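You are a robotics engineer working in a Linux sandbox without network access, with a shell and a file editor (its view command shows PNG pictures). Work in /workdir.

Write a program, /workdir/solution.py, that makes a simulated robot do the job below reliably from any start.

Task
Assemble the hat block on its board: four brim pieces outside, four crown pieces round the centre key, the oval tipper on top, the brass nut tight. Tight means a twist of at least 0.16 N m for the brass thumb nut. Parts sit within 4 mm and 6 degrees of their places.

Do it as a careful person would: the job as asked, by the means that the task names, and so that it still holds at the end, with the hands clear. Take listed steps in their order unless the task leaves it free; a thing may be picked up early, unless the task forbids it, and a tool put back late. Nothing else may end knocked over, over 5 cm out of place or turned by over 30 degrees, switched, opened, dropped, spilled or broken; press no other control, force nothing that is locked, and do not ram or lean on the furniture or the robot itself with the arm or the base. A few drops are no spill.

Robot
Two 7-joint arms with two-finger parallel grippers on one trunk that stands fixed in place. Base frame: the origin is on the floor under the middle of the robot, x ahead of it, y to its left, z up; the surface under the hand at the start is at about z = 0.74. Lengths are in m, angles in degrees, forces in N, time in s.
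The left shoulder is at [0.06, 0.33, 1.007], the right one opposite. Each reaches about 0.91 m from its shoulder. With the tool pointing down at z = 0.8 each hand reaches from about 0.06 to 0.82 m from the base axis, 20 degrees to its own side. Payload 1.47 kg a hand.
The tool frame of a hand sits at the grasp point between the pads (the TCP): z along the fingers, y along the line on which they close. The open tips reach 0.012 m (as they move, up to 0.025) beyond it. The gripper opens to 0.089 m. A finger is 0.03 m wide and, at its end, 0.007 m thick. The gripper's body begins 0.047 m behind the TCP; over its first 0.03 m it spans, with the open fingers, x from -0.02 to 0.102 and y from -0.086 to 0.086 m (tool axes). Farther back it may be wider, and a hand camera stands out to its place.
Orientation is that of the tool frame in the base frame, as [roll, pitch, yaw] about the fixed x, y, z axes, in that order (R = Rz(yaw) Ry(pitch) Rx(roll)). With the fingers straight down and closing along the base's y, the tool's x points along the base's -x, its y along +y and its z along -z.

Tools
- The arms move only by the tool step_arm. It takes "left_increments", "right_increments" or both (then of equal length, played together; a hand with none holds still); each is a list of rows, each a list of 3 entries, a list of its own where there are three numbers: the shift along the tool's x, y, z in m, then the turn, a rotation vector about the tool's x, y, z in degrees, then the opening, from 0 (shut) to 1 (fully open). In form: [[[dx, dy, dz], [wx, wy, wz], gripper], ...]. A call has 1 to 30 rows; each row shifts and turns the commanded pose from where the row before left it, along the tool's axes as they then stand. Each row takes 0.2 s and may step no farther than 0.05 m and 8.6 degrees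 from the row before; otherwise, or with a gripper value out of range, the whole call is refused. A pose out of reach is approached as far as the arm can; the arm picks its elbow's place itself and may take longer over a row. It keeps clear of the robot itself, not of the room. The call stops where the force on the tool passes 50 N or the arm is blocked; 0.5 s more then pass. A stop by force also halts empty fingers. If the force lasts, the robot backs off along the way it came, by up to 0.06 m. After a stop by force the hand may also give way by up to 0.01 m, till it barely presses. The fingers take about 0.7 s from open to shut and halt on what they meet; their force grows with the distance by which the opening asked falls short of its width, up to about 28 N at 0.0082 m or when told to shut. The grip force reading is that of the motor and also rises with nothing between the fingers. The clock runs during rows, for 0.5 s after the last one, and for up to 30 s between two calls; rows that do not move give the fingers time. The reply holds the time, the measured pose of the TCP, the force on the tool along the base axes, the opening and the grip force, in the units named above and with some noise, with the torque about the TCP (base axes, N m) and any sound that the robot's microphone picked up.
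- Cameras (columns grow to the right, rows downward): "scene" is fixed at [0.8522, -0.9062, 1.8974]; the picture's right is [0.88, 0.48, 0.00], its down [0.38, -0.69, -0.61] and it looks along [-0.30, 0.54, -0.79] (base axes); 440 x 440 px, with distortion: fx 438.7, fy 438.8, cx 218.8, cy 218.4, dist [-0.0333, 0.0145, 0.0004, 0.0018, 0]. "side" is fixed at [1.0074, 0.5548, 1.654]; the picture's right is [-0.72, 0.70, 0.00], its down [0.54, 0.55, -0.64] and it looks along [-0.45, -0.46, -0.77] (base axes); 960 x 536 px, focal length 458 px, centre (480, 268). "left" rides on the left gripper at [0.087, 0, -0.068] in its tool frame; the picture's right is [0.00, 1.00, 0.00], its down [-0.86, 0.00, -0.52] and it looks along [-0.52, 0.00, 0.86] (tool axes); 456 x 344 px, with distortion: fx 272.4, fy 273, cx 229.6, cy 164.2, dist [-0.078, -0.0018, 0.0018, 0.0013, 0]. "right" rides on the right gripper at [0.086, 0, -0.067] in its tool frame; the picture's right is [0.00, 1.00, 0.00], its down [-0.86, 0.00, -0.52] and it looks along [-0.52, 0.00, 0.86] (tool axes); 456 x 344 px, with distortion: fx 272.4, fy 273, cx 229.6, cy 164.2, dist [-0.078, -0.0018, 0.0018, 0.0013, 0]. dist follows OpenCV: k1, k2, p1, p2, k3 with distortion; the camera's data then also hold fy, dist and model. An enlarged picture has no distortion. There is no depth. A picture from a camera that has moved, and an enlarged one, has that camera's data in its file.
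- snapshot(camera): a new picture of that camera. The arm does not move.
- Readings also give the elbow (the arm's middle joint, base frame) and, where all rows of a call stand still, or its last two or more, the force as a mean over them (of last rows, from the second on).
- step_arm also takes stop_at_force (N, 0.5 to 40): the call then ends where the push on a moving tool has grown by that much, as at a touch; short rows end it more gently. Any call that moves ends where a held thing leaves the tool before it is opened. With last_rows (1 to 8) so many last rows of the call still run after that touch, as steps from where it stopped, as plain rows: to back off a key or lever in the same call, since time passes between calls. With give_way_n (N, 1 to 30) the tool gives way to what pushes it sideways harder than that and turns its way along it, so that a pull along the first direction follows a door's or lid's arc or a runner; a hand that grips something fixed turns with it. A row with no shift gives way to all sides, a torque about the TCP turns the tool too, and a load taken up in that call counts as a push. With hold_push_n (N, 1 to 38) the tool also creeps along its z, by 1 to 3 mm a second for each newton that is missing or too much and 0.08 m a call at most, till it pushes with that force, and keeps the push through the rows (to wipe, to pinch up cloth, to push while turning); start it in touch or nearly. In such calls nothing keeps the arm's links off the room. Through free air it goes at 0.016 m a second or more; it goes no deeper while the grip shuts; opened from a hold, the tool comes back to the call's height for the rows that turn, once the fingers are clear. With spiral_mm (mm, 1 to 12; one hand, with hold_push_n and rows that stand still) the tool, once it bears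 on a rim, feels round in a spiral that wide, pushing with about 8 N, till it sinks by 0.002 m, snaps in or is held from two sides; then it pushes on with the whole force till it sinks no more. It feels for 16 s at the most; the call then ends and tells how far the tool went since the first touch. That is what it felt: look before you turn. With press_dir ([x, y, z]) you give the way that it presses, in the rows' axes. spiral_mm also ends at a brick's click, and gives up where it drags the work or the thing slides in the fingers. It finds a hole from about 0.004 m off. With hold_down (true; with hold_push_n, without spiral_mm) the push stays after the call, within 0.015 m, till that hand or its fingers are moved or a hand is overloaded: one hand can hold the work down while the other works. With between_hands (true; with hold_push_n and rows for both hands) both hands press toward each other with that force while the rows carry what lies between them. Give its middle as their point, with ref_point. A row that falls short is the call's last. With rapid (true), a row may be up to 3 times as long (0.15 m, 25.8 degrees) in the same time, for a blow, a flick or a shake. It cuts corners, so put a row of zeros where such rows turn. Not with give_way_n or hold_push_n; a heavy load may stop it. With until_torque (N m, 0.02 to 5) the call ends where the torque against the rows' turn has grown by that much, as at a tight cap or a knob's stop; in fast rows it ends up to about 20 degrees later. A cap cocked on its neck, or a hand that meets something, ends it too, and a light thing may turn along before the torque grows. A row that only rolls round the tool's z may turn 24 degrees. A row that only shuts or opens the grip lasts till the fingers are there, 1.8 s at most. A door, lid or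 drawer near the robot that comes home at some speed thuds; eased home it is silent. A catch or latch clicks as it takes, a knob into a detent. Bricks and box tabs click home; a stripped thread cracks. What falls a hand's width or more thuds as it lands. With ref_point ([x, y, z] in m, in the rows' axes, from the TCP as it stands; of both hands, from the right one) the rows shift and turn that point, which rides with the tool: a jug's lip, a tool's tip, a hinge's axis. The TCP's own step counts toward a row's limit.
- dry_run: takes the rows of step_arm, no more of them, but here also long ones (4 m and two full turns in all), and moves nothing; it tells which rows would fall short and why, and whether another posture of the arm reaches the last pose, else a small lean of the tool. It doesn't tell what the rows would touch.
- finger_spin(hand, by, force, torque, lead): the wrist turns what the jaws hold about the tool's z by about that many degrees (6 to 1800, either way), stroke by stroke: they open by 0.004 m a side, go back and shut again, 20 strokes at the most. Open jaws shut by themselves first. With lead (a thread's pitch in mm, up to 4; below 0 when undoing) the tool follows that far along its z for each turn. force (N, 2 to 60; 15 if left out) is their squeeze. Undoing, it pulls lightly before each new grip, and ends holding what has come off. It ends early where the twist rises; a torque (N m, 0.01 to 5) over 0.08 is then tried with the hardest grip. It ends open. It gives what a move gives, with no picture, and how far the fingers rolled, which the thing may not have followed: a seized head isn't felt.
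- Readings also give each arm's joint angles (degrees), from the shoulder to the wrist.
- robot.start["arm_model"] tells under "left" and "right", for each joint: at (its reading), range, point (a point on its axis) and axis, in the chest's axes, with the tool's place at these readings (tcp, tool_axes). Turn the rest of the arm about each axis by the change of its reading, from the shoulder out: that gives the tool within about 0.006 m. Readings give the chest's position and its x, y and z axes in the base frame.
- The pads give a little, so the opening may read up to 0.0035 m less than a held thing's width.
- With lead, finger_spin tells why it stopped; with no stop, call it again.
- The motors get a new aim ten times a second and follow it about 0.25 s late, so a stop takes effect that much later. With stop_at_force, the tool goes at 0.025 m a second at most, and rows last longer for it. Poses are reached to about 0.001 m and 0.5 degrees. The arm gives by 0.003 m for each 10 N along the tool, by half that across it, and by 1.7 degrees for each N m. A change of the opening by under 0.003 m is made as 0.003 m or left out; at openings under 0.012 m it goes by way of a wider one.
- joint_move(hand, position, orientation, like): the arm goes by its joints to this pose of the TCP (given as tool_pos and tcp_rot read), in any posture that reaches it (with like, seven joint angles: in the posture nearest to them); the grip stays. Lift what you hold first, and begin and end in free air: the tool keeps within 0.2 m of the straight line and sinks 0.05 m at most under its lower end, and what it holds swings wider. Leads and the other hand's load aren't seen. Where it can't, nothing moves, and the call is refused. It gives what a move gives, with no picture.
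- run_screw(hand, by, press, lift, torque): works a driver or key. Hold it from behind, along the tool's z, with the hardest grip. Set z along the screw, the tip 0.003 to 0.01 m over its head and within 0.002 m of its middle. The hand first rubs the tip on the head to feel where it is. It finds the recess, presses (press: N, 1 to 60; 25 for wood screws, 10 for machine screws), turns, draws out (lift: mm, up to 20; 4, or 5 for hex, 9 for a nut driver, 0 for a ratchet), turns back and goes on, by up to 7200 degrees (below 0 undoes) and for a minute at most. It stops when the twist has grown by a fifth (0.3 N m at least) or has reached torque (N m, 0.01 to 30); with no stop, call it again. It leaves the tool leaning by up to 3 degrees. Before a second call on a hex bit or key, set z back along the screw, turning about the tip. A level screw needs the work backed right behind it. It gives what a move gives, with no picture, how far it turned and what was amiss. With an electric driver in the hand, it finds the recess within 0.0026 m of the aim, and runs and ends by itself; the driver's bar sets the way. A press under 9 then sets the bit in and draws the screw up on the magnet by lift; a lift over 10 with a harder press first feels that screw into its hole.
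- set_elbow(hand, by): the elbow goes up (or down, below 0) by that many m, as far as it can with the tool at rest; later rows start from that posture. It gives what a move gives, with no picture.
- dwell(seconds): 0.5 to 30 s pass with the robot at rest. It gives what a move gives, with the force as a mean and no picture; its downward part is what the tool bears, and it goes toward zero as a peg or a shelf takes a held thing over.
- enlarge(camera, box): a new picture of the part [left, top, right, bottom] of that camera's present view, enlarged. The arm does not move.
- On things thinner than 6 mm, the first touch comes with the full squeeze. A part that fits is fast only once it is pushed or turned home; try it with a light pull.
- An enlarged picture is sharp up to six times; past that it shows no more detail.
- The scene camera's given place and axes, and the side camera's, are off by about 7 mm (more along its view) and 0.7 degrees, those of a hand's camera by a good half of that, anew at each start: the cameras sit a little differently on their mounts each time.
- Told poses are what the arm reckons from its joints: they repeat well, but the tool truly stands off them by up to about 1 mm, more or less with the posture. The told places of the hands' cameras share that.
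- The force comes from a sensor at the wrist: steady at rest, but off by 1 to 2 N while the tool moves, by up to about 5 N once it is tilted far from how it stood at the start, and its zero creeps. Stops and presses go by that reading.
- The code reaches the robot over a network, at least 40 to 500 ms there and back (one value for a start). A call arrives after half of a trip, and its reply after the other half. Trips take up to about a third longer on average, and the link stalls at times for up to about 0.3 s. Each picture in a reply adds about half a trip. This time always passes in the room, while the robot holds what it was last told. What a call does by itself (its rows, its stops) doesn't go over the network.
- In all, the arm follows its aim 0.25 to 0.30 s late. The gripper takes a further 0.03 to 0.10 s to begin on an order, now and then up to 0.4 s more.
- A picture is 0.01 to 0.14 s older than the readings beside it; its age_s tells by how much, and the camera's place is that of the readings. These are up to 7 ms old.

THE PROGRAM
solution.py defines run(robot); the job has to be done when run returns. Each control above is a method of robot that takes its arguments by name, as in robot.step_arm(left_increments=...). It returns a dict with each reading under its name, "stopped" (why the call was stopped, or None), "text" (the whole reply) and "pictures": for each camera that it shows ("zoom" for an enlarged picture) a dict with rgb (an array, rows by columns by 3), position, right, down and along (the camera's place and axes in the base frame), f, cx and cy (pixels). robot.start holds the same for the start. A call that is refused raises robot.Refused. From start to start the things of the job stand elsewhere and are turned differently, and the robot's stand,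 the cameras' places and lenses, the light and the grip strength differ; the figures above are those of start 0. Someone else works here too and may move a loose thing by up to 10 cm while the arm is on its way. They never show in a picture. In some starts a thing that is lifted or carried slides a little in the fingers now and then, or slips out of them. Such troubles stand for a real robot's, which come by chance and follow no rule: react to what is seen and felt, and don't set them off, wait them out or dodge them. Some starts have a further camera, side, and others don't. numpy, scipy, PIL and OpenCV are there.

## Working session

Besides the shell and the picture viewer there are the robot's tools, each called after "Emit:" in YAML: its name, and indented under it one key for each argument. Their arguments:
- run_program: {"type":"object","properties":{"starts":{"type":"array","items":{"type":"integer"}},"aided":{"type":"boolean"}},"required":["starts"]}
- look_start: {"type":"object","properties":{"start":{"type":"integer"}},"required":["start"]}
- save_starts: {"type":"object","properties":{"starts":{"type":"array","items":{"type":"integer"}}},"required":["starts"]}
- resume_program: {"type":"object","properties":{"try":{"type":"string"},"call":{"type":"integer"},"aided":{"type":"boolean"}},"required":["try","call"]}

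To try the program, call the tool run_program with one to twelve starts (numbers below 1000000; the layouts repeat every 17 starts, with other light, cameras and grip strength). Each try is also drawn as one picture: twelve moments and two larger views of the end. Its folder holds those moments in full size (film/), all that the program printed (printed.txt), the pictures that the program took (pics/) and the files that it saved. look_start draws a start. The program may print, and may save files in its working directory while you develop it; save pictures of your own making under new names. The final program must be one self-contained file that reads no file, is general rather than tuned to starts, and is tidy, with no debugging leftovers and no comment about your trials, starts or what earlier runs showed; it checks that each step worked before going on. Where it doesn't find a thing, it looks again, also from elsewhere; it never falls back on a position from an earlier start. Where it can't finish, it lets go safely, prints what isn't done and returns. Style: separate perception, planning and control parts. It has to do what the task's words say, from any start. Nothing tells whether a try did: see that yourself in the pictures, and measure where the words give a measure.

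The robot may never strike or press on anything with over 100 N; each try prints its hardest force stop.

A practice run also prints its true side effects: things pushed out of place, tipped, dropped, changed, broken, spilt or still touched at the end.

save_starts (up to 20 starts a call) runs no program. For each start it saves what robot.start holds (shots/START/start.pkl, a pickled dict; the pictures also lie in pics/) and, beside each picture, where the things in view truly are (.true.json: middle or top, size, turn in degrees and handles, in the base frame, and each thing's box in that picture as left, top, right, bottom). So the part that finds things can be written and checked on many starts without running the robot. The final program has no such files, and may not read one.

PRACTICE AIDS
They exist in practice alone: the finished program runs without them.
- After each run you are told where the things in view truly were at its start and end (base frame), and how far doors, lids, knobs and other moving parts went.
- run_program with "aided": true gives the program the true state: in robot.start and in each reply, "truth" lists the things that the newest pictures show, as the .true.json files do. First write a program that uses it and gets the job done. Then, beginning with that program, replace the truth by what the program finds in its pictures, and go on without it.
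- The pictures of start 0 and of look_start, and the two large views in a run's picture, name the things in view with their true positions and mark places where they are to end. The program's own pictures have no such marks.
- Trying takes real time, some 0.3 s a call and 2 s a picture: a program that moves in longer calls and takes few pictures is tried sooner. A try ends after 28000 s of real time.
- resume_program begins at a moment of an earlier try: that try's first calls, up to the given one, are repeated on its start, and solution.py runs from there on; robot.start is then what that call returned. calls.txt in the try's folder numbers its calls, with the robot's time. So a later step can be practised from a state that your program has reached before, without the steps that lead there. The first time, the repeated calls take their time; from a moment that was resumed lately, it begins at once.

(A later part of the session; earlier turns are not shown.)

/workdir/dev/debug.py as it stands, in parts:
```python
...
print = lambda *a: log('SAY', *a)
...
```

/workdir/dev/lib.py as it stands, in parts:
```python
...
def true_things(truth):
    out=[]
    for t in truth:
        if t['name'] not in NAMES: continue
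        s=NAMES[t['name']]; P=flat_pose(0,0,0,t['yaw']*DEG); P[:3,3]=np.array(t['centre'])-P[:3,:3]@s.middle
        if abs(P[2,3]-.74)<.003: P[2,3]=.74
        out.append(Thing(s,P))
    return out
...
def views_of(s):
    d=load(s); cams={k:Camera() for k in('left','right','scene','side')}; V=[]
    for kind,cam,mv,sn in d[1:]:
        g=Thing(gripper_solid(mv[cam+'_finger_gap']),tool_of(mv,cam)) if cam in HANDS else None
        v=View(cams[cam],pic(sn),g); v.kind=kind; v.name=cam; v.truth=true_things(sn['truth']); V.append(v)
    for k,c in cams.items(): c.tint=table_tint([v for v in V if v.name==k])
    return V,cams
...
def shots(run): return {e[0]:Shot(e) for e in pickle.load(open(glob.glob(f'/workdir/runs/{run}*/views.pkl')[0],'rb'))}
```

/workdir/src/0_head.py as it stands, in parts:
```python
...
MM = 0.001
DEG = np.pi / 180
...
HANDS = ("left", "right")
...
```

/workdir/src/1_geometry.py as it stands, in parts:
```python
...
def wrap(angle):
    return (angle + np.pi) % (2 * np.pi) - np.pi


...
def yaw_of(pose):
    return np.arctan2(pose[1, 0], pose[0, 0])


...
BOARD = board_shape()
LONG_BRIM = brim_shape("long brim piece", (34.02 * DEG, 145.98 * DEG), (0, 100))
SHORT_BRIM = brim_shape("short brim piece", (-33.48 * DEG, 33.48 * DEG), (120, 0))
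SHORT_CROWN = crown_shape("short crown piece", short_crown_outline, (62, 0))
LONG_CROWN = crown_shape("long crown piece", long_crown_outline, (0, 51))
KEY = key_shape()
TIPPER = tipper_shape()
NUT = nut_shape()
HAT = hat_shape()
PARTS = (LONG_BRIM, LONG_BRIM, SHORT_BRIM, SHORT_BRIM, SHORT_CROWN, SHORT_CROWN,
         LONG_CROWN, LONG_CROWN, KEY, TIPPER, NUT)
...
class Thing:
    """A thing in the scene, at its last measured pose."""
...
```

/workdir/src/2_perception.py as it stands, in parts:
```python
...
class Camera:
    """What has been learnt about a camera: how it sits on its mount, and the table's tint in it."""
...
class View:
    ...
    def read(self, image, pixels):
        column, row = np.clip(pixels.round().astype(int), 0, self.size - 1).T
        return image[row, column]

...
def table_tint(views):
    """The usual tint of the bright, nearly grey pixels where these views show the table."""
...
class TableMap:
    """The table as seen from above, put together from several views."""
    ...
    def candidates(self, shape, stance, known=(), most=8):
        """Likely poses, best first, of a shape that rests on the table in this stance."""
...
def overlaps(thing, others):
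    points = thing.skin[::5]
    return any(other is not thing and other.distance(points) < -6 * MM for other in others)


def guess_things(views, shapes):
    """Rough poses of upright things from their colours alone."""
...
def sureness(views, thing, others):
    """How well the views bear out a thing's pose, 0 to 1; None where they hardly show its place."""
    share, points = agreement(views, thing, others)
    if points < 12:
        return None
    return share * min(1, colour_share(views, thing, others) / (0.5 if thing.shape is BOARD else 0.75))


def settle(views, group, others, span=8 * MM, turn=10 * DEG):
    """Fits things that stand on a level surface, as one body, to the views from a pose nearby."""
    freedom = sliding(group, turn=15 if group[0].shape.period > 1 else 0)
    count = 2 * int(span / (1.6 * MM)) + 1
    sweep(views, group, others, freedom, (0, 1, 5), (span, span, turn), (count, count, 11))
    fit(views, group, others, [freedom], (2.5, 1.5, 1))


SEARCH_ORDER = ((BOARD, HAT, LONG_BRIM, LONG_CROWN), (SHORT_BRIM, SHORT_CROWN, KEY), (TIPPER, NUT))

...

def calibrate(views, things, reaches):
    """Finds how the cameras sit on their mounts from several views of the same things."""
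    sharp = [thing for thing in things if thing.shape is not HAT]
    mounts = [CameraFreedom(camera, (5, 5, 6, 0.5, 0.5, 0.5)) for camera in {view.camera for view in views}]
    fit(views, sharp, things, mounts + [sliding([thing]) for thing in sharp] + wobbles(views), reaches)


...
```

```bash
cd /workdir; cat dev/debug.py dev/lib.py dev/build.sh dev/show.sh dev/t2.py dev/t4.py; ls runs dev shots | head -120
```

```text
# ---- dev wrapper ----
import pickle, time, traceback, os
from PIL import Image
_S = dict(n=0, t=0, truth=[], views=[])
_NAMES={'block board':BOARD,'long brim piece':LONG_BRIM,'short brim piece':SHORT_BRIM,'short crown piece':SHORT_CROWN,'long crown piece':LONG_CROWN,'centre key block':KEY,'oval tipper':TIPPER,'brass thumb nut':NUT}
_print = print
def log(*a): _print('[%d %.0f]' % (_S['n'], _S['t']), *a, flush=True)
print = lambda *a: log('SAY', *a)
def _six(P): return '(%s|%s)' % (' '.join('%.1f' % v for v in P[:3, 3] * 1e3), ' '.join('%.1f' % v for v in turn_between(np.eye(4), P) / DEG))
def _diff(A, B): return '(%s|%s)' % (' '.join('%.1f' % v for v in (A - B)[:3, 3] * 1e3), ' '.join('%.1f' % v for v in turn_between(B, A) / DEG))
def _overlay(v, things, others, sc=2):
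    im = cv2.resize(v.rgb, None, fx=sc, fy=sc, interpolation=cv2.INTER_CUBIC)
    for c in contours_of([v], things, others, 1 * MM):
        for u, s in zip(c.pixels, c.support()):
            cv2.circle(im, tuple(np.round(((u + .5) * sc - .5) * 8).astype(int)), 7, (0, 255, 255) if s > .4 else (255, 0, 0), -1, cv2.LINE_AA, 3)
    return im
def _save(tag, views, things, others):
    if len(views) > 2: return
    Image.fromarray(np.hstack([cv2.resize(_overlay(v, things, others), (912, 688)) for v in views])).save('o%03d_%s.jpg' % (_S['n'], tag), quality=85)
def _true_rel():
    T = [t for t in _S['truth'] if t['name'] in _NAMES]
    b = [t for t in T if t['name'] == 'block board']
    if not b: return ''
    b = b[0]; B = flat_pose(*b['centre'][:2], .74, b['yaw'] * DEG); out = []
    for t in T:
        s = _NAMES[t['name']]; c = apply(inverse(B), np.array(t['centre']))
        if s is BOARD or np.hypot(*c[:2]) > .16: continue
        k = min((0, 1), key=lambda k: np.linalg.norm(c * [1 - 2 * k, 1 - 2 * k, 1] - s.seat - s.middle))
        d = (c * [1 - 2 * k, 1 - 2 * k, 1] - s.seat - s.middle) * 1e3
        out.append('%s(%.1f %.1f %.1f|%.0f t%s)' % (''.join(w[0] for w in s.name.split()), *d, (t['yaw'] - b['yaw'] + 90) % 180 - 90, t.get('tilt')))
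    return 'TRUE board %s %s ' % (b['centre'][:2], b['yaw']) + ' '.join(out)
class _Robot:
    def __init__(s, r): s.r = r; s.start = r.start; s.Refused = r.Refused
    def __getattr__(s, name):
        f = getattr(s.r, name)
        def g(**k):
            _S['n'] += 1
            rep = f(**k)
            _S['t'] = rep.get('time', _S['t'])
            if name in ('step_arm', 'joint_move', 'finger_spin'):
                h = k.get('hand') or [x for x in HANDS if x + '_increments' in k][0]
                M = make_pose(rep[h + '_tool_pos'], Rotation.from_euler('xyz', rep[h + '_tcp_rot'], degrees=True).as_rotvec())
                C = _S.get('cmd' + h, M)
                if name == 'joint_move': C = make_pose(k['position'], Rotation.from_euler('xyz', k['orientation'], degrees=True).as_rotvec())
                elif name == 'step_arm' and not rep['stopped']:
                    for r in k[h + '_increments']: C = C @ make_pose(r[0], np.array(r[1]) * DEG)
                else: C = M
                _S['cmd' + h] = C; _S['e'] = _diff(M, C)
            if rep.get('truth'): _S['truth'] = rep['truth']
            if rep.get('stopped'): log('  stopped', name, rep['stopped'][:150])
            if name == 'finger_spin' or 'spiral_mm' in k: log('  spin', [l for l in rep['text'].split('\n') if not l.startswith(('left', 'right', 'chest', 'time')) or l.startswith(h + '_f') or l.startswith(h + '_t') or l.startswith(h + '_w')], rep['stopped'])
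            elif 'sound' in rep.get('text', '') or 'heard' in rep.get('text', ''): log('  sound', [l for l in rep['text'].split('\n') if 'sound' in l or 'heard' in l])
            return rep
        return g
def _wrap(owner, name, after):
    f = owner[name] if isinstance(owner, dict) else getattr(owner, name)
    def g(*a, **k):
        t0 = time.process_time(); r = f(*a, **k); _S['cpu'] = time.process_time() - t0; after(r, *a, **k); return r
    if isinstance(owner, dict): owner[name] = g
    else: setattr(owner, name, g)
def _move(m):
    y, t = split_turn(m.grip.pose); return '%s %s at %s c%.1f p%.0f r%.0f g(%.0f,%.0f) o%.0f %s' % (m.thing.shape.name, m.hand, m.thing.middle[:2].round(3), m.grip.cost, t[1] / DEG, t[0] / DEG, *(m.grip.pose[:2, 3] * 1e3), m.opening * 1e3, 'seat%s' % m.goal[:2, 3].round(2) if m.seating else 'FETCH%s' % m.goal[:2, 3].round(2))
def _plan(r, job, shape): _S['grip'] = r.grip.pose; log('PLAN', _move(r), 'cpu %.1f' % _S['cpu'])
_SH = {s.name: s for s in (BOARD, HAT, *PARTS)}
def _dump(job):
    sc = job.scene; pk = lambda L: [(t.shape.name, t.pose) for t in L]
    pickle.dump(dict(board=sc.board and sc.board.pose, mounted=pk(sc.mounted), loose=pk(sc.loose), by=pk(sc.bystanders), haunts=sc.haunts, cams={h: (a.camera.offset, a.camera.tint) for h, a in job.rig.arms.items()}), open('state%04d.pkl' % _S['n'], 'wb'))
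def _restore(job):
    d = pickle.load(open(_RESUME, 'rb')); sc = job.scene; un = lambda L: [Thing(_SH[n], p) for n, p in L]
    sc.board = Thing(BOARD, d['board']); sc.mounted, sc.loose, sc.bystanders, sc.haunts = un(d['mounted']), un(d['loose']), un(d['by']), d['haunts']
    for h, a in job.rig.arms.items(): a.camera.offset, a.camera.tint = d['cams'][h]
    _S['n'] = int(_RESUME[-8:-4]); job.rounds = 1
_plan0 = Job.plan
def _plan1(job, *a): _dump(job); return _plan0(job, *a)
Job.plan = _plan1
if _RESUME: Job.get_bearings = _restore
_wrap(Job, 'plan', _plan)
_wrap(Arm, 'square_up', lambda r, arm, target: log('  square', _diff(arm.pose, target)))
_wrap(Arm, 'feel', lambda r, arm, target, *a, **k: log('  feel', 'TOUCH' if r else '', _diff(arm.pose, target), 'e', _S['e'], arm.force, arm.rig.readings[arm.hand + '_joint angles'] if r else ''))
_wrap(Arm, 'set_gap', lambda r, arm, gap: log('  gap %.1f -> %.1f' % (gap * 1e3, arm.gap * 1e3), 'e', _S['e'], arm.force))
def _look(r, arm, *a, **k):
    _S['views'].append((_S['n'], arm.hand, arm.pose, arm.gap, arm.load and arm.load.pose, arm.camera.offset, arm.camera.tint, [dict(rgb=v.rgb, told=v.told, focal=v.focal, centre=v.centre, lens=v.lens) for v in r], _S['truth'], [(t.shape.name, t.pose, t in _S['job'].scene.mounted) for t in _S['job'].scene.things], arm.load and arm.load.shape.name))
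_wrap(Arm, 'look', _look)
def _held(r, views, held, tool):
    log('  held %.2f' % r, _six(inverse(tool) @ held.pose @ _S['grip']), 'cpu %.1f' % _S['cpu']); _S['held'] = held
    _save('held', views, [held], [held])
_wrap(globals(), 'measure_held', _held)
def _asm(r, sc, views, held=(), **k):
    B = sc.board.pose
    log('  asm', r, '%.2f' % (sc.assembly_sureness(views, held) or 0), (B[:3, 3] * 1e3).round(1), '%.2f' % (yaw_of(B) / DEG), ' '.join(_six(inverse(min(sc.seats(t.shape), key=lambda s: sum(pose_gap(s, t.pose)))) @ t.pose).replace(' 0.0|0.0 0.0', '|').replace('-0.0', '0.0') for t in sc.mounted[-3:]), 'cpu %.1f' % _S['cpu'])
    _save('asm', views, [*sc.assembly, *held], [*sc.things, *held])
_wrap(Scene, 'measure_assembly', _asm)
def _loose(r, sc, views, thing, held=(), **k):
    if len(views) <= 2:
        log('  loose', r and '%.2f' % r, (thing.middle * 1e3).round(1), '%.1f' % (yaw_of(thing.pose) / DEG)); _save('loose', views, [thing], sc.things)
_wrap(Scene, 'measure_loose', _loose)
_wrap(Scene, 'update', lambda r, sc, views, *a: log('UPDATE', r, len(views), 'missing', [s.name for s in sc.missing(*a)], 'cpu %.1f' % _S['cpu']))
_wrap(Job, 'seat', lambda r, *a: log(_true_rel()))
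_wrap(Job, 'get_bearings', lambda r, job: log('CAL', *[_six(a.camera.offset) for a in job.rig.arms.values()]))
_wrap(globals(), 'snug_pose', lambda r, sc, shape, seat: log('  snug', _six(inverse(seat) @ r), 'cpu %.1f' % _S['cpu']))
_init = Job.__init__
def _new(self, robot): _S['job'] = self; _init(self, robot)
Job.__init__ = _new
_run = run
def run(robot):
    try: _run(_Robot(robot))
    except Exception: _print(traceback.format_exc())
    finally: pickle.dump(_S['views'], open('views.pkl', 'wb'))
    log('END', _true_rel())
    _print(' ' * 2600)
import sys,pickle,glob,time,os
from PIL import Image, ImageDraw
_g=globals()
for f in sorted(glob.glob('/workdir/src/*.py')): exec(compile(open(f).read(),f,'exec'),_g)
def load(s): return pickle.load(open(f'/workdir/runs/007_start{s}/data.pkl','rb'))
STARTS=[0,1,2,5,6,8,10,11,13,37]
NAMES={'block board':BOARD,'long brim piece':LONG_BRIM,'short brim piece':SHORT_BRIM,'short crown piece':SHORT_CROWN,'long crown piece':LONG_CROWN,'centre key block':KEY,'oval tipper':TIPPER,'brass thumb nut':NUT,'blocked hat':HAT}
def true_things(truth):
    out=[]
    for t in truth:
        if t['name'] not in NAMES: continue
        s=NAMES[t['name']]; P=flat_pose(0,0,0,t['yaw']*DEG); P[:3,3]=np.array(t['centre'])-P[:3,:3]@s.middle
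        if abs(P[2,3]-.74)<.003: P[2,3]=.74
        out.append(Thing(s,P))
    return out
def pic(rep): return list(rep['pictures'].values())[0]
def mont(ims,out='/workdir/m1.png',cols=3,scale=1.0):
    ims=[Image.fromarray(i).convert('RGB') for i in ims]
    w=int(max(i.width for i in ims)*scale); h=int(max(i.height for i in ims)*scale)
    W=Image.new('RGB',(w*cols,h*((len(ims)+cols-1)//cols)))
    for k,i in enumerate(ims):
        i=i.resize((int(i.width*scale),int(i.height*scale)),Image.BICUBIC)
        ImageDraw.Draw(i).text((3,3),str(k),fill=(255,255,0))
        W.paste(i,((k%cols)*w,(k//cols)*h))
    W.save(out)
def tool_of(rep,h):
    return make_pose(rep[h+'_tool_pos'],Rotation.from_euler('xyz',rep[h+'_tcp_rot'],degrees=True).as_rotvec())
def views_of(s):
    d=load(s); cams={k:Camera() for k in('left','right','scene','side')}; V=[]
    for kind,cam,mv,sn in d[1:]:
        g=Thing(gripper_solid(mv[cam+'_finger_gap']),tool_of(mv,cam)) if cam in HANDS else None
        v=View(cams[cam],pic(sn),g); v.kind=kind; v.name=cam; v.truth=true_things(sn['truth']); V.append(v)
    for k,c in cams.items(): c.tint=table_tint([v for v in V if v.name==k])
    return V,cams
def classes(v):
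    im=np.zeros_like(v.rgb)
    for k,c in dict(table=(60,120,60),dark=(0,0,160),brass=(255,255,0),wood=(255,220,160),red=(255,0,0),purple=(255,0,255)).items(): im[v.colours[k]]=c
    im[~v.clear]=v.rgb[~v.clear]; return im
def overlay(v,things,others=None,sc=2):
    im=cv2.resize(v.rgb,None,fx=sc,fy=sc,interpolation=cv2.INTER_CUBIC)
    for c in contours_of([v],things,things if others is None else others,1*MM):
        for u,s in zip(c.pixels,c.support()):
            cv2.circle(im,tuple(np.round(((u+.5)*sc-.5)*8).astype(int)),7,(0,255,255) if s>.4 else (255,0,0),-1,cv2.LINE_AA,3)
    return im
SH={s.name:s for s in (BOARD,HAT,*PARTS)}
class Shot:
    """One logged look of a debug run."""
    def __init__(s,e):
        s.n,s.hand,s.tool,s.gap,lp,off,tint,vs,s.truth,things,ln=e
        s.cam=Camera(); s.cam.offset,s.cam.tint=off,tint; g=Thing(gripper_solid(s.gap),s.tool); s.views=[]
        for d in vs:
            T=d['told']; s.views.append(View(s.cam,dict(rgb=d['rgb'],position=T[:3,3],right=T[:3,0],down=T[:3,1],along=T[:3,2],f=d['focal'][0],fy=d['focal'][1],cx=d['centre'][0],cy=d['centre'][1],dist=d['lens']),g))
        s.held=Thing(SH[ln],s.tool@lp) if ln else None
        s.scene=Scene()
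        for nm,P,m in things:
            t=Thing(SH[nm],P)
            s.scene.mounted.append(t) if m else s.scene.add([t])
def shots(run): return {e[0]:Shot(e) for e in pickle.load(open(glob.glob(f'/workdir/runs/{run}*/views.pkl')[0],'rb'))}
#!/bin/sh
# build.sh [debug [state.pkl]]: concatenates src/ into solution.py
cd /workdir; cat src/*.py > solution.py
[ "$1" = debug ] && { echo "_RESUME = '$2'" >> solution.py; cat dev/debug.py >> solution.py; }
python3 -c "import solution" && rm -rf __pycache__
#!/bin/sh
# show.sh DIR FROM TO : the log between two calls
awk -F'[[ ]' -v a=${2:-0} -v b=${3:-99999} '($2>=a && $2<=b) || !/^\[/' runs/$1*/printed.txt | grep -v '^ *$' | grep -v 'force on the tool changed' | sed 's/ cpu [0-9.]*$//; s/ e ([^)]*)//; s/-0\.0\b/0/g; s/\b0\.0\b/0/g' | cut -c1-${W:-200}
exec(open('/workdir/dev/lib.py').read())
def err(t,truth):
    c=[x for x in truth if x.shape is t.shape]
    if not c: return '?'
    x=min(c,key=lambda x:np.linalg.norm(x.middle-t.middle)); k=2*np.pi/t.shape.period
    return '%s(%.1f,%.1f,%.1f,%.1f)'%(t.shape.name[:7].replace(' ',''),*((t.middle-x.middle)*1e3),wrap((yaw_of(t.pose)-yaw_of(x.pose))*k)/k/DEG)
def off(c): return np.r_[c.offset[:3,3]*1e3,Rotation.from_matrix(c.offset[:3,:3]).as_rotvec()*1e3].round(1)
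DEBUG=len(sys.argv)<4
if __name__=='__main__':
  for s in map(int,sys.argv[1:]):
    V,c=views_of(s); H=[v for v in V if v.name in HANDS]; S=[v for v in H if v.kind=='survey']; t0=time.time()
    th=guess_things(S,[BOARD,LONG_BRIM,LONG_BRIM,LONG_CROWN,LONG_CROWN,SHORT_BRIM,SHORT_BRIM]); t1=time.time()
    print(s)
    calibrate(H,[t for t in th if t.shape is not BOARD],(12,9,6,4,3,2)); t2=time.time()
    print('  cal',off(c['left']),off(c['right']),th[1].pose[2,3].round(4))
    th=find_things(S,[BOARD,HAT,*PARTS]); t3=time.time()
    C=calibrate(H,th,(3,2,1.5,1)); t4=time.time()
    print('  cal',off(c['left']),off(c['right']),th[1].pose[2,3].round(4),(np.sqrt(np.diag(C))[:15]*1e3).round(2))
    print('  ',len(th),' '.join(err(t,V[0].truth)+'%.2f'%t.sure for t in th))
    print('  t',np.diff([t0,t1,t2,t3,t4]).round(1))
    mont([overlay(H[k],th) for k in(4,5,9,10)],cols=2,scale=.85)
exec(open('/workdir/dev/lib.py').read())
def scene_of(s):
    st=pickle.load(open(f'/workdir/shots/{s}/start.pkl','rb')); T={}
    import json
    for f in glob.glob(f'/workdir/shots/{s}/pics/*.true.json'):
        j=json.load(open(f)); j=j if isinstance(j,list) else [v for v in j.values() if isinstance(v,list)][0]
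        for t in j: T[(t['name'],tuple(t['centre']))]=t
    sc=Scene(); sc.add(true_things(T.values()))
    if not sc.bystanders: sc.add([Thing(HAT,flat_pose(sc.board.pose[0,3]+.33,sc.board.pose[1,3],.74,0))])
    return sc
def describe(m):
    y,t=split_turn(m.grip.pose); return '%s %s c%.1f p%.0f r%.0f at(%.0f,%.0f) o%.0f %s'%(m.thing.shape.name[:9],m.hand[0],m.grip.cost,t[1]/DEG,t[0]/DEG,*(m.grip.pose[:2,3]*1e3),m.opening*1e3,'' if m.seating else 'FETCH%s'%m.goal[:2,3].round(2))
def play(sc,verbose=True):
    out=[]; t0=time.time()
    for shape in PARTS:
        for k in range(3):
            th=[t for t in sc.loose if t.shape is shape]
            m=plan_seating(sc,th)
            for t in th: m=m or plan_fetch(sc,t)
            if not m: out.append('FAIL '+shape.name); sc.loose.remove(th[0]); sc.mounted.append(Thing(shape,sc.free_seats(shape)[0])); break
            if verbose or m.grip.cost>1.2 or not m.seating: out.append(describe(m))
            m.thing.pose=m.goal
            if m.seating: sc.loose.remove(m.thing); sc.mounted.append(m.thing); break
    return '%.0fs '%(time.time()-t0)+' | '.join(out)
if __name__=='__main__':
    for s in map(int,sys.argv[1:]): print(s,play(scene_of(s),s==0),flush=True)
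dev:
base.py
build.sh
col.py
debug.py
dm.py
exp1.py
exp2.py
fit0.py
g1.py
g2.py
g3.py
g4.py
g5.py
g6.py
g7.py
g8.py
g9.py
gather.py
lib.py
mont.py
pb.pkl
pc.pkl
pk.py
show.sh
t1.py
t2.py
t3.py
t4.py
t5.py

runs:
002_start1
003_start0
004_start0
005_start0
006_start0
007_start0
007_start1
007_start10
007_start11
007_start13
007_start2
007_start37
007_start5
007_start6
007_start8
008_start1
009_start1
010_start1
011_start1
012_start1
013_start1
014_start1
015_start1
016_start1

shots:
0
1
10
11
12
13
14
15
16
2
3
4
5
6
7
8
9
```

```bash
cd /workdir; export OMP_NUM_THREADS=1 OPENBLAS_NUM_THREADS=1; (python3 dev/t4.py 0 1 2 3 4 5 6 7 8 9 10 11 12 13 14 15 16 > /tmp/t4.txt 2>&1 &); for r in 012 014 015 016; do W=260 dev/show.sh $r | grep -B1 -E 'TRUE' | cut -c1-260; done
```

```text
[127 228]   asm True 0.79 [538.2  70.5 740.7] 92.97 (-2.7 -0.1 0|0 0 1.7)
[127 228] TRUE board [0.537, 0.072] -87.0 lbp(-2.2 -0.2 -0.8|2 t0)
--
[164 293]   asm True 0.80 [538.8  70.8 740.3] 92.85 (-2.9 -0.4 0|0 0 1.8) (-0.7 0 0|0 0 0.4)
[164 293] TRUE board [0.537, 0.072] -87.0 lbp(-2.2 -0.2 -0.8|2 t0) lbp(-1.1 0.7 -0.8|0 t0)
--
[201 358]   asm True 0.84 [538.5  70.6 740.4] 92.61 (-2.9 -0.3 0|0 0 1.7) (-0.9 0.2 0|0 0 0.3) (0.7 2.6 0|0 0 1.5)
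[201 358] TRUE board [0.537, 0.072] -87.0 lbp(-2.2 -0.2 -0.8|2 t0) lbp(-1.1 0.7 -0.8|0 t0) sbp(1.8 2.7 -0.8|1 t0)
--
[239 425]   asm True 0.86 [538.5  70.6 740.4] 92.91 (-0.8 0.4 0|0 0 0.5) (0.7 2.6 0|0 0 1.5) (-0.5 1.6 0|0 0 0.4)
[239 425] TRUE board [0.537, 0.072] -87.0 lbp(-2.2 -0.2 -0.8|2 t0) lbp(-1.1 0.7 -0.8|0 t0) sbp(1.8 2.7 -0.8|1 t0) sbp(0.7 0.8 -0.8|0 t0)
--
[293 511]   asm True 0.84 [537.9  70.8 741.5] 92.70 (0.7 2.6 0|0 0 1.5) (-0.4 1.6 0|0 0 0.5) (0.1 -0.9 0|-0.1 0 0.2)
[293 511] TRUE board [0.537, 0.072] -87.0 lbp(-2.2 -0.2 -0.8|2 t0) lbp(-1.1 0.7 -0.8|0 t0) sbp(1.8 2.7 -0.8|1 t0) sbp(0.7 0.8 -0.8|0 t0) scp(0.3 -1.4 -0.3|0 t0)
--
[332 578]   asm True 0.86 [538.   71.2 741. ] 92.82 (-0.6 1.6 0|0 0 0.5) (0.1 -0.9 0|-0.1 0 0.2) (0.4 0.1 0|0 0 -0.5)
[332 578] TRUE board [0.537, 0.072] -87.0 lbp(-2.2 -0.2 -0.8|2 t0) lbp(-1.1 0.7 -0.8|0 t0) sbp(1.8 2.7 -0.8|1 t0) sbp(0.7 0.8 -0.8|0 t0) scp(0.3 -1.4 -0.3|0 t0) scp(0.3 -0.4 -0.3|-1 t0)
--
[507 868] SAY Trouble with the long crown piece: the hand touched something on its way.
[507 868] END TRUE board [0.537, 0.072] -87.0 lbp(-2.2 -0.2 -0.8|2 t0) lbp(-1.1 0.7 -0.8|0 t0) sbp(1.8 2.7 -0.8|1 t0) sbp(0.7 0.8 -0.8|0 t0) scp(0.3 -1.4 -0.3|0 t0) scp(0.3 -0.4 -0.3|-1 t0) lcp(-0.9 4.9 91.7|1 t19)
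[370 642]   asm True 0.82 [538.   70.9 741.1] 92.73 (0.1 -0.9 0|-0.1 0 0.2) (0.6 0.2 0|0 0 -0.5) (1.4 0.5 0|0 0 -0.7)
[370 642] TRUE board [0.537, 0.072] -87.0 lbp(-2.2 -0.2 -0.8|2 t0) lbp(-1.1 0.7 -0.8|0 t0) sbp(1.8 2.7 -0.8|1 t0) sbp(0.7 0.8 -0.8|0 t0) scp(0.3 -1.4 -0.3|0 t0) scp(0.3 -0.4 -0.3|-1 t0) lcp(0.9 0.8 -0.3|0 t0)
--
[409 708]   asm True 0.84 [538.2  71.  740.8] 92.77 (0.5 0.2 0|0 0 -0.5) (1.5 0.6 0|0 0 -0.7) (0.1 0.1 0|0 0 -0.5)
[409 708] TRUE board [0.537, 0.072] -87.0 lbp(-2.2 -0.2 -0.8|2 t0) lbp(-1.1 0.7 -0.8|0 t0) sbp(1.8 2.7 -0.8|1 t0) sbp(0.7 0.8 -0.8|0 t0) scp(0.3 -1.4 -0.3|0 t0) scp(0.3 -0.4 -0.3|-1 t0) lcp(0.9 0.8 -0.3|0 t0) lcp(-0.1 0.8 -0.3|-1 t0)
--
[463 798]   asm True 0.83 [537.9  71.3 740.1] 92.69 (1.5 0.7 0|0 0 -0.7) (0.1 0.3 0|0 0 -0.4) (-0.5 -0.3 0|0 0 -0.1)
[463 798] TRUE board [0.537, 0.072] -87.0 lbp(-2.2 -0.2 -0.8|2 t0) lbp(-1.1 0.7 -0.8|0 t0) sbp(1.8 2.7 -0.8|1 t0) sbp(0.7 0.8 -0.8|0 t0) scp(0.3 -1.4 -0.3|0 t0) scp(0.3 -0.4 -0.3|-1 t0) lcp(0.9 0.8 -0.3|0 t0) lcp(-0.1 0.8 -0.3|-1 t0) ck(-1.0 0.1 -0.8|0 t0)
--
[531 895] SAY Trouble with the tipper: the tipper would not go into its seat.
[531 895] END TRUE board [0.537, 0.072] -87.0 lbp(-2.2 -0.2 -0.8|2 t0) lbp(-1.1 0.7 -0.8|0 t0) sbp(1.8 2.7 -0.8|1 t0) sbp(0.7 0.8 -0.8|0 t0) scp(0.3 -1.4 -0.3|0 t0) scp(0.3 -0.4 -0.3|-1 t0) lcp(0.9 0.8 -0.3|0 t0) lcp(-0.1 0.8 -0.3|-1 t0) ck(-1.0 0.1 -0.8|0 t0)
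[446 781]   asm True 0.84 [537.9  71.2 740.1] 92.70 (1.5 0.6 0|0 0 -0.7) (0 0.3 0|0 0 -0.4) (0.7 -0.2 0|0 0 0.5)
[446 781] TRUE board [0.537, 0.072] -87.0 lbp(-2.2 -0.2 -0.8|2 t0) lbp(-1.1 0.7 -0.8|0 t0) sbp(1.8 2.7 -0.8|1 t0) sbp(0.7 0.8 -0.8|0 t0) scp(0.3 -1.4 -0.3|0 t0) scp(0.3 -0.4 -0.3|-1 t0) lcp(0.9 0.8 -0.3|0 t0) lcp(-0.1 0.8 -0.3|-1 t0) ck(0 0 -0.8|0 t0)
--
[481 843]   asm True 0.87 [537.9  71.  740.2] 92.60 (0 0.3 0|0 0 -0.3) (0.7 -0.4 0|0 0 0.5) (0.7 1.2 0|0 0 0.6)
[481 843] TRUE board [0.537, 0.072] -87.0 lbp(-2.2 -0.2 -0.8|2 t0) lbp(-1.1 0.7 -0.8|0 t0) sbp(1.8 2.7 -0.8|1 t0) sbp(0.7 0.8 -0.8|0 t0) scp(0.3 -0.4 -0.3|0 t0) scp(0.3 -0.4 -0.3|-1 t0) lcp(0.9 0.8 -0.3|0 t0) lcp(-0.1 0.8 -0.3|-1 t0) ck(0 0 -0.8|0 t0) t(-1.1 -
--
[515 932]   feel  (0 0.5 -0.1|0.1 -0.1 0) [-0.2 -0.2  0. ] 
[516 932] TRUE board [0.537, 0.072] -87.0 lbp(-2.2 -0.2 -0.8|2 t0) lbp(-1.1 0.7 -0.8|0 t0) sbp(1.8 2.7 -0.8|1 t0) sbp(0.7 0.8 -0.8|0 t0) scp(0.3 -0.4 -0.3|0 t0) scp(0.3 -0.4 -0.3|-1 t0) lcp(0.9 0.8 -0.3|0 t0) lcp(-0.1 0.8 -0.3|-1 t0) ck(0 0 -0.8|0 t0) t(-1.1 -
[517 936] END TRUE board [0.537, 0.072] -87.0 lbp(-2.2 -0.2 -0.8|2 t0) lbp(-1.1 0.7 -0.8|0 t0) sbp(1.8 2.7 -0.8|1 t0) sbp(0.7 0.8 -0.8|0 t0) scp(0.3 -0.4 -0.3|0 t0) scp(0.3 -0.4 -0.3|-1 t0) lcp(0.9 0.8 -0.3|0 t0) lcp(-0.1 0.8 -0.3|-1 t0) ck(0 0 -0.8|0 t0) t(-1
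[522 1082]   feel  (-0.8 -0.2 0.2|0 0 0.1) [ 0.3 -0.2  0.2] 
[523 1082] TRUE board [0.537, 0.072] -87.0 lbp(-2.2 -0.2 -0.8|2 t0) lbp(-1.1 0.7 -0.8|0 t0) sbp(1.8 2.7 -0.8|1 t0) sbp(0.7 0.8 -0.8|0 t0) scp(0.3 -1.4 -0.3|0 t0) scp(0.3 -0.4 -0.3|-1 t0) lcp(0.9 0.8 -0.3|0 t0) lcp(-0.1 0.8 -0.3|-1 t0) ck(0 0 -0.8|0 t0) t(-1.1 
[524 1085] END TRUE board [0.537, 0.072] -87.0 lbp(-2.2 -0.2 -0.8|2 t0) lbp(-1.1 0.7 -0.8|0 t0) sbp(1.8 2.7 -0.8|1 t0) sbp(0.7 0.8 -0.8|0 t0) scp(0.3 -1.4 -0.3|0 t0) scp(0.3 -0.4 -0.3|-1 t0) lcp(0.9 0.8 -0.3|0 t0) lcp(-0.1 0.8 -0.3|-1 t0) ck(0 0 -0.8|0 t0) t(-
```

```bash
cd /workdir; W=170 dev/show.sh 012 130 235; cat runs/016*/calls.txt | tail -30 | cut -c1-160
```

```text
[130 234]   gap 89.0 -> 88.4 [-0.5 -0.6 -0.2]
[132 236]   loose 0.95 [532.  397.3 751.5] -84.1
[133 237]   gap 73.0 -> 72.3 [-0.3 -0.2  0.1]
[136 246]   feel  (-1.1 0.2 -1.1|0.3 0.4 0.1) [-0.4 -0.1  0.1] 
[137 246]   loose 0.96 [531.4 397.2 751.5] -84.1
[138 248]   feel  (0.9 0.3 0.7|-0.1 -0.3 0.1) [0.1 0.1 0.3] 
[139 250]   feel  (0.4 0.3 0.9|-0.2 -0.3 0.1) [ 0.  -0.3  0.1] 
[140 252]   gap 0 -> 50.8 [-0.3 -0.4  0.9]
[145 261]   held 0.96 (0.2 -0.3 1.2|-0.1 -0.1 0.3)
[145 261]   asm True 0.71 [538.   71.6 739.8] 92.98 (-2.8 -0.2 0|0 0 1.7)
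[145 261]   snug (0 0 0|0 0 0)
[148 271]   feel  (-0.1 -0.5 0.3|0.1 -0.4 0) [-0.2 -0.1 -1.7] 
[149 271]   held 0.95 (0.1 -0.8 0.8|-0.1 -0.1 0.4)
[149 271]   asm True 0.77 [538.1  71.8 739.7] 92.99 (-2.8 -0.2 0|0 0 1.8)
[149 271]   snug (0 0 0|0 0 0)
[150 272]   feel  (0.4 -0.4 0.4|0.1 -0.4 -0.1) [-0.2  0.2 -1.6] 
[154 278]   square (0.1 0 0.6|0.1 -0.3 -0.2)
[155 281]   feel  (0.4 0 0.2|0.1 -0.3 -0.2) [-0.2  0.1 -1.5] 
[156 283]   feel TOUCH (0.5 0.4 3.2|-0.1 -0.1 -0.2) [ 0.6  0.1 -0.5] [20.6, 44.2, 3.5, 82.4, -2.9, 53.3, -62.0]
[157 283]   held 0.95 (0 -0.2 1.3|0 0 0.2)
[158 285]   gap 57.3 -> 57.8 [-0.1  0.1  0.1]
[159 288]   feel  (-0.2 -0.3 -0.7|0 0 0) [-0.3  0.2 -0.4] 
[164 293]   asm True 0.80 [538.8  70.8 740.3] 92.85 (-2.9 -0.4 0|0 0 1.8) (-0.7 0 0|0 0 0.4)
[164 293] TRUE board [0.537, 0.072] -87.0 lbp(-2.2 -0.2 -0.8|2 t0) lbp(-1.1 0.7 -0.8|0 t0)
[164 293] PLAN short brim piece left at [0.693 0.337] c0.0 p0 r0 g(7,-0) o73 seat[ 0.54 -0.05]
[167 299]   gap 89.0 -> 88.4 [-0.4 -0.1  0.1]
[169 300]   loose 0.94 [691.6 337.6 751.5] -116.0
[170 302]   gap 73.0 -> 72.3 [-0.7 -0.1  0. ]
[173 311]   feel  (-1.1 -0.1 0|0.1 0.2 0.1) [-0.5  0.2  0.3] 
[174 311]   loose 0.88 [691.5 337.5 751.5] -115.8
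[175 312]   feel  (-0.6 0.1 -0.1|0 0.2 -0.1) [-0.2  0.   0.1] 
[176 315]   feel  (-0.5 -0.1 0.3|0.1 0.2 -0.1) [-0.4  0.1  0.2] 
[177 316]   gap 0 -> 51.5 [-0.2  0.   0.6]
[182 326]   held 0.92 (0.2 1.2 0.6|-0.1 0.2 0)
[182 326]   asm True 0.84 [538.2  69.8 739.6] 92.85 (-2.9 -0.3 0|0 0 1.7) (-0.8 0.1 0|0 0 0.4)
[182 326]   snug (0.9 2.0 0|0 0 1.2)
[185 336]   feel  (0.9 -0.1 0.9|0.3 0.3 0.2) [-0.2  0.1 -0.7] 
[186 336]   held 0.91 (0.9 1.1 0.6|-0.1 0.4 0)
[186 336]   asm True 0.85 [538.5  70.4 739.2] 92.85 (-2.9 -0.3 0|0 0 1.7) (-0.8 0.1 0|0 0 0.4)
[186 336]   snug (1.0 2.0 0|0 0 1.2)
[187 338]   feel  (0.1 0.5 1.1|0.2 -0.1 0.2) [-0.2 -0.1 -0.7] 
[191 343]   square (-0.1 0.3 -0.2|0.1 0.3 0.1)
[192 346]   feel  (-0.2 0.1 0.4|0.1 0.3 0.1) [-0.4 -0.1 -0.9] 
[193 348]   feel TOUCH (0.1 0.3 3.4|0.1 0.2 0.1) [-1.   0.4  0.3] [35.9, 41.0, 3.2, 87.8, -2.3, 51.8, 43.9]
[194 348]   held 0.71 (0.5 1.3 0.4|-0.2 0.5 -0.1)
[195 350]   gap 58.0 -> 57.8 [-0.6  0.2  0.1]
[196 353]   feel  (0.1 -0.4 0.1|-0.1 0 0) [-0.6  0.4  0. ] 
[201 358]   asm True 0.84 [538.5  70.6 740.4] 92.61 (-2.9 -0.3 0|0 0 1.7) (-0.9 0.2 0|0 0 0.3) (0.7 2.6 0|0 0 1.5)
[201 358] TRUE board [0.537, 0.072] -87.0 lbp(-2.2 -0.2 -0.8|2 t0) lbp(-1.1 0.7 -0.8|0 t0) sbp(1.8 2.7 -0.8|1 t0)
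[201 358] PLAN short brim piece left at [0.723 0.553] c0.0 p0 r0 g(7,0) o73 seat[0.53 0.19]
[204 364]   gap 89.0 -> 88.8 [-0.8  0.2 -0.1]
[206 366]   loose 0.92 [722.9 553.1 751.5] 172.6
[207 367]   gap 73.0 -> 72.9 [-0.7  0.3  0.2]
[209 370]   feel  (0.2 0.5 0|-0.1 0.1 -0.5) [-0.7  0.4  0.1] 
[210 376]   feel  (0.5 0.6 0.3|-0.1 0.1 -0.5) [-0.5  0.1 -0.1] 
[211 376]   loose 0.89 [722.7 553.8 751.5] 172.4
[212 378]   feel  (1.0 -0.2 0.6|-0.1 0.1 -0.3) [-0.6  0.   0.3] 
[213 381]   feel  (0.3 -0.3 -0.2|-0.1 0.1 -0.3) [-0.5  0.6 -0.1] 
[214 382]   gap 0 -> 51.5 [-0.6  0.5 -0.1]
[220 393]   held 0.97 (1.2 0.4 0.4|-0.1 0 -0.1)
[220 393]   asm True 0.85 [538.2  70.4 740.4] 92.67 (-2.8 -0.2 0|0 0 1.8) (-1.0 0.2 0|0 0 0.5) (0.7 2.6 0|0 0 1.5)
[220 393]   snug (0.1 1.5 0|0 0 0.9)
[223 403]   feel  (-0.3 0.7 0.9|-0.2 0.1 -0.2) [-0.5  0.  -0.7] 
[224 403]   held 0.94 (0.7 0.4 0.2|-0.1 0.2 -0.1)
[224 403]   asm True 0.93 [537.7  70.7 740.1] 92.67 (-2.8 -0.2 0|0 0 1.8) (-1.1 0.2 0|0 0 0.5) (0.7 2.6 0|0 0 1.5)
[224 403]   snug (0.1 1.5 0|0 0 0.9)
[225 404]   feel  (0 0.6 1.2|-0.2 -0.2 -0.2) [-0.6  0.2 -0.6] 
[229 410]   square (-0.1 -0.3 0.4|0 -0.1 -0.3)
[230 413]   feel  (-0.1 -0.3 0.6|0 -0.1 -0.3) [-0.5  0.3 -0.9] 
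[231 416]   feel TOUCH (-0.3 -0.3 2.7|0 -0.1 -0.3) [-0.1  0.1 -0.4] [0, 19.7, 15.9, 124.1, -8.8, 37.4, 25.3]
[232 416]   held 0.81 (0.9 0.6 1.4|0.2 -0.5 0)
[233 417]   gap 58.0 -> 58.1 [-0.3  0.1  0.1]
[234 420]   feel  (0.2 0.3 -0.7|0 0 0) [-0.4  0.3  0.2] 
495 869.5 s step_arm
496 872.1 s step_arm
497 876.8 s step_arm
498 877.0 s snapshot
499 877.3 s enlarge
500 878.9 s step_arm
501 880.6 s step_arm
502 880.8 s snapshot
503 881.1 s enlarge
504 882.5 s step_arm
505 883.8 s step_arm
506 885.2 s step_arm
507 886.5 s step_arm
508 887.8 s step_arm
509 889.7 s step_arm
510 891.0 s step_arm
511 921.5 s finger_spin
512 921.7 s snapshot
513 960.4 s finger_spin
514 960.7 s snapshot
515 1000.2 s finger_spin
516 1000.3 s snapshot
517 1030.8 s finger_spin
518 1030.9 s snapshot
519 1077.2 s finger_spin
520 1077.4 s snapshot
521 1078.6 s step_arm
522 1081.5 s step_arm
523 1081.7 s snapshot
524 1085.1 s joint_move
```

```bash
cd /workdir; export OMP_NUM_THREADS=1 OPENBLAS_NUM_THREADS=1; cat /tmp/t4.txt | cut -c1-700; cat dev/t5.py; python3 - <<'E'
exec(open('/workdir/dev/lib.py').read())
S=shots('012'); print(sorted(S)[:45])
E
```

```text
0 2s long brim l c0.0 p0 r0 at(0,11) o73  | long brim l c0.0 p0 r0 at(0,11) o73  | short bri l c0.5 p8 r-0 at(7,-1) o73  | short bri l c0.5 p-8 r-0 at(7,-1) o73  | short cro r c0.0 p0 r0 at(-4,-0) o76  | short cro r c0.0 p0 r0 at(-4,0) o76  | long crow r c0.3 p0 r0 at(14,3) o75  | long crow r c0.3 p0 r0 at(14,3) o75  | centre ke r c0.0 p0 r0 at(0,-0) o44  | tipper r c0.0 p0 r0 at(-0,0) o74  | thumb nut r c0.0 p0 r0 at(-0,0) o60 
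1 1s 
2 1s 
3 1s 
4 1s 
5 1s short bri l c3.9 p30 r-0 at(-3,-44) o73 
6 1s short bri l c4.5 p38 r-0 at(3,-27) o73 FETCH[0.4  0.21]
7 1s 
8 1s short bri l c1.5 p15 r-0 at(5,17) o73  | long crow r c1.6 p22 r-0 at(1,3) o75 
9 1s 
10 1s 
11 1s 
12 1s 
13 1s short bri l c1.6 p22 r-0 at(7,2) o73 
14 1s 
15 1s 
16 1s 
exec(open('/workdir/dev/lib.py').read())
sc=Scene(); sc.add([Thing(BOARD,flat_pose(.5,0,.74,0))])
sc.mounted=[Thing(SHORT_CROWN,s) for s in sc.seats(SHORT_CROWN)]+[Thing(LONG_CROWN,sc.seats(LONG_CROWN)[1])]
seat=sc.seats(LONG_CROWN)[0]
for tips in (64,67.5,71,75):
  for pitch in (0,8,15,22,-8,-15):
    row=[]
    for x in (-14,-12.5,-8,-4,0,4,8,12.5,14):
        g=pinch((x*MM,2*MM),np.pi/2,50.6*MM,tips*MM,100*MM,pitch*DEG); r=[9,9]
        for h in (0,.012,.03,.06):
            P=apply(shifted(seat@g,h*UP),gripper_solid(.0556).skin)
            r=np.minimum(r,[sc.board.distance(P),min(t.distance(P) for t in sc.mounted)])
        row.append('%5.1f/%4.1f'%tuple(r*1e3))
    print(tips,'%3d'%pitch,' '.join(row))
[4, 7, 10, 13, 16, 19, 22, 26, 29, 32, 35, 38, 41, 44, 48, 51, 54, 57, 60, 63, 66, 70, 73, 76, 79, 82, 85, 88, 94, 99, 108, 112, 120, 127, 132, 137, 145, 149, 157, 164, 169, 174, 182, 186, 194]
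```

```bash
cd /workdir; export OMP_NUM_THREADS=1 OPENBLAS_NUM_THREADS=1; python3 - <<'E'
import re
p='src/2_perception.py'; s=open(p).read()
old=s[s.index("SEARCH_ORDER = "):s.index("def calibrate(")]
new='''def home_in(views, thing, others):
    """Fits a thing from a rough pose, casting wider while the fit is only middling. Returns its sureness."""
    settle(views, [thing], others)
    best, pose = sureness(views, thing, others) or 0, thing.pose
    for _ in range(2 if 0.2 < best < 0.8 else 0):
        settle(views, [thing], others, 22 * MM, 12 * DEG)
        settle(views, [thing], others, 5 * MM, 5 * DEG)
        sure = sureness(views, thing, others) or 0
        if sure < best + 0.03:
            break
        best, pose = sure, thing.pose
    thing.pose = pose
    return best


SEARCH_ORDER = ((BOARD, HAT, LONG_BRIM, LONG_CROWN), (SHORT_BRIM, SHORT_CROWN, KEY), (TIPPER, NUT))


def find_things(views, shapes, known=(), stances=lambda shape: [np.eye(4)]):
    """Looks on the table for things of these shapes, large ones first, other than the known ones."""
    table, wanted, found = TableMap(views), list(shapes), []
    for group in SEARCH_ORDER:
        others, trials = [*known, *found], []
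        for shape, stance in ((shape, stance) for shape in group if shape in wanted for stance in stances(shape)):
            for score, pose in table.candidates(shape, stance, others, most=14 if shape is SHORT_CROWN else 7):
                thing = Thing(shape, pose)
                if score > 0.4 and not overlaps(thing, others):
                    trials.append((score * (1 if shape is HAT else home_in(views, thing, others)), thing))
        for score, thing in sorted(trials, key=lambda trial: -trial[0]):
            enough = 0.2 if thing.shape is BOARD else 0.3
            if score > enough and thing.shape in wanted and not overlaps(thing, found):
                found.append(thing)
                wanted.remove(thing.shape)
    return found


'''
s=s.replace(old,new); open(p,'w').write(s)
E
cat > dev/t6.py <<'E'
# finder test on the survey of a debug run: t6.py RUN [first last]
exec(open('/workdir/dev/lib.py').read())
def err(t,truth):
    c=[x for x in truth if x.shape is t.shape]
    if not c: return '?'
    x=min(c,key=lambda x:np.linalg.norm(x.middle-t.middle)); k=2*np.pi/t.shape.period
    return '%s(%.0f,%.0f,%.0f)'%(''.join(w[0] for w in t.shape.name.split()),*((t.middle-x.middle)[:2]*1e3),wrap((yaw_of(t.pose)-yaw_of(x.pose))*k)/k/DEG)
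def survey_of(run,first=0,count=14):
    S=shots(run); ks=sorted(S)[first:first+count]; cams={h:Camera() for h in HANDS}; V=[]; T={}
    for k in ks:
        for v in S[k].views: v.camera=cams[S[k].hand]; V.append(v)
        for t in S[k].truth: T[(t['name'],tuple(t['centre']))]=t
    for c in cams.values(): c.tint=table_tint([v for v in V if v.camera is c])
    return V,cams,true_things(T.values())
def off(c): return np.r_[c.offset[:3,3]*1e3,Rotation.from_matrix(c.offset[:3,:3]).as_rotvec()/DEG].round(1)
def test(V,cams,T):
    t0=time.time()
    plain=guess_things(V,[LONG_BRIM,LONG_BRIM,LONG_CROWN,LONG_CROWN,SHORT_BRIM,SHORT_BRIM])
    print('  guess',' '.join(err(t,T) for t in plain))
    calibrate(V,plain,(12,9,6,4,3,2)); print('  cal',*map(off,cams.values()))
    th=find_things(V,[BOARD,HAT,*PARTS]); calibrate(V,th,(3,2,1.5,1)); print('  cal',*map(off,cams.values()))
    print('  ',len(th),' '.join(err(t,T)+'%.2f'%(sureness(V,t,th) or 0) for t in th),'%.0fs'%(time.time()-t0),flush=True)
if __name__=='__main__':
    for a in sys.argv[1:]:
        print(a)
        if len(a)>2: test(*survey_of(a))
        else:
            V,c=views_of(int(a)); V=[v for v in V if v.name in HANDS]; test(V,{h:c[h] for h in HANDS},V[0].truth)
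E
python3 dev/t6.py 012 011 0 1 2 5 6 8 10 11 13 37
```

```text
012
  guess lbp(5,4,4) lbp(1,-2,-3) lcp(-7,-4,-6) lcp(27,6,-17) sbp(6,7,-2) sbp(6,0,-4)
  cal [ 4.1  1.1  1.8 -0.3  0.2 -0.1] [ 2.3 -0.5 10.5 -0.1  0.  -0.2]
  cal [ 3.9  0.9  2.3 -0.3  0.2  0. ] [ 2.7 -1.3 10.6 -0.2 -0.  -0.2]
   13 h(0,-3,-0)0.23 lbp(3,-1,-0)0.86 lbp(3,-1,0)0.82 lcp(1,-1,0)0.91 lcp(1,-1,-1)0.79 b(2,-0,-1)0.57 sbp(4,-1,0)0.78 sbp(3,-1,0)0.80 scp(1,-0,-0)0.87 scp(1,0,-0)0.88 ck(1,-1,0)0.83 t(0,-0,0)0.92 tn(1,-0,1)0.64 22s
011Traceback (most recent call last):
  File "/workdir/dev/t6.py", line 26, in <module>
    if len(a)>2: test(*survey_of(a))
                       ~~~~~~~~~^^^
  File "/workdir/dev/t6.py", line 9, in survey_of
    S=shots(run); ks=sorted(S)[first:first+count]; cams={h:Camera() for h in HANDS}; V=[]; T={}
  File "<string>", line 58, in shots
IndexError: list index out of range
```

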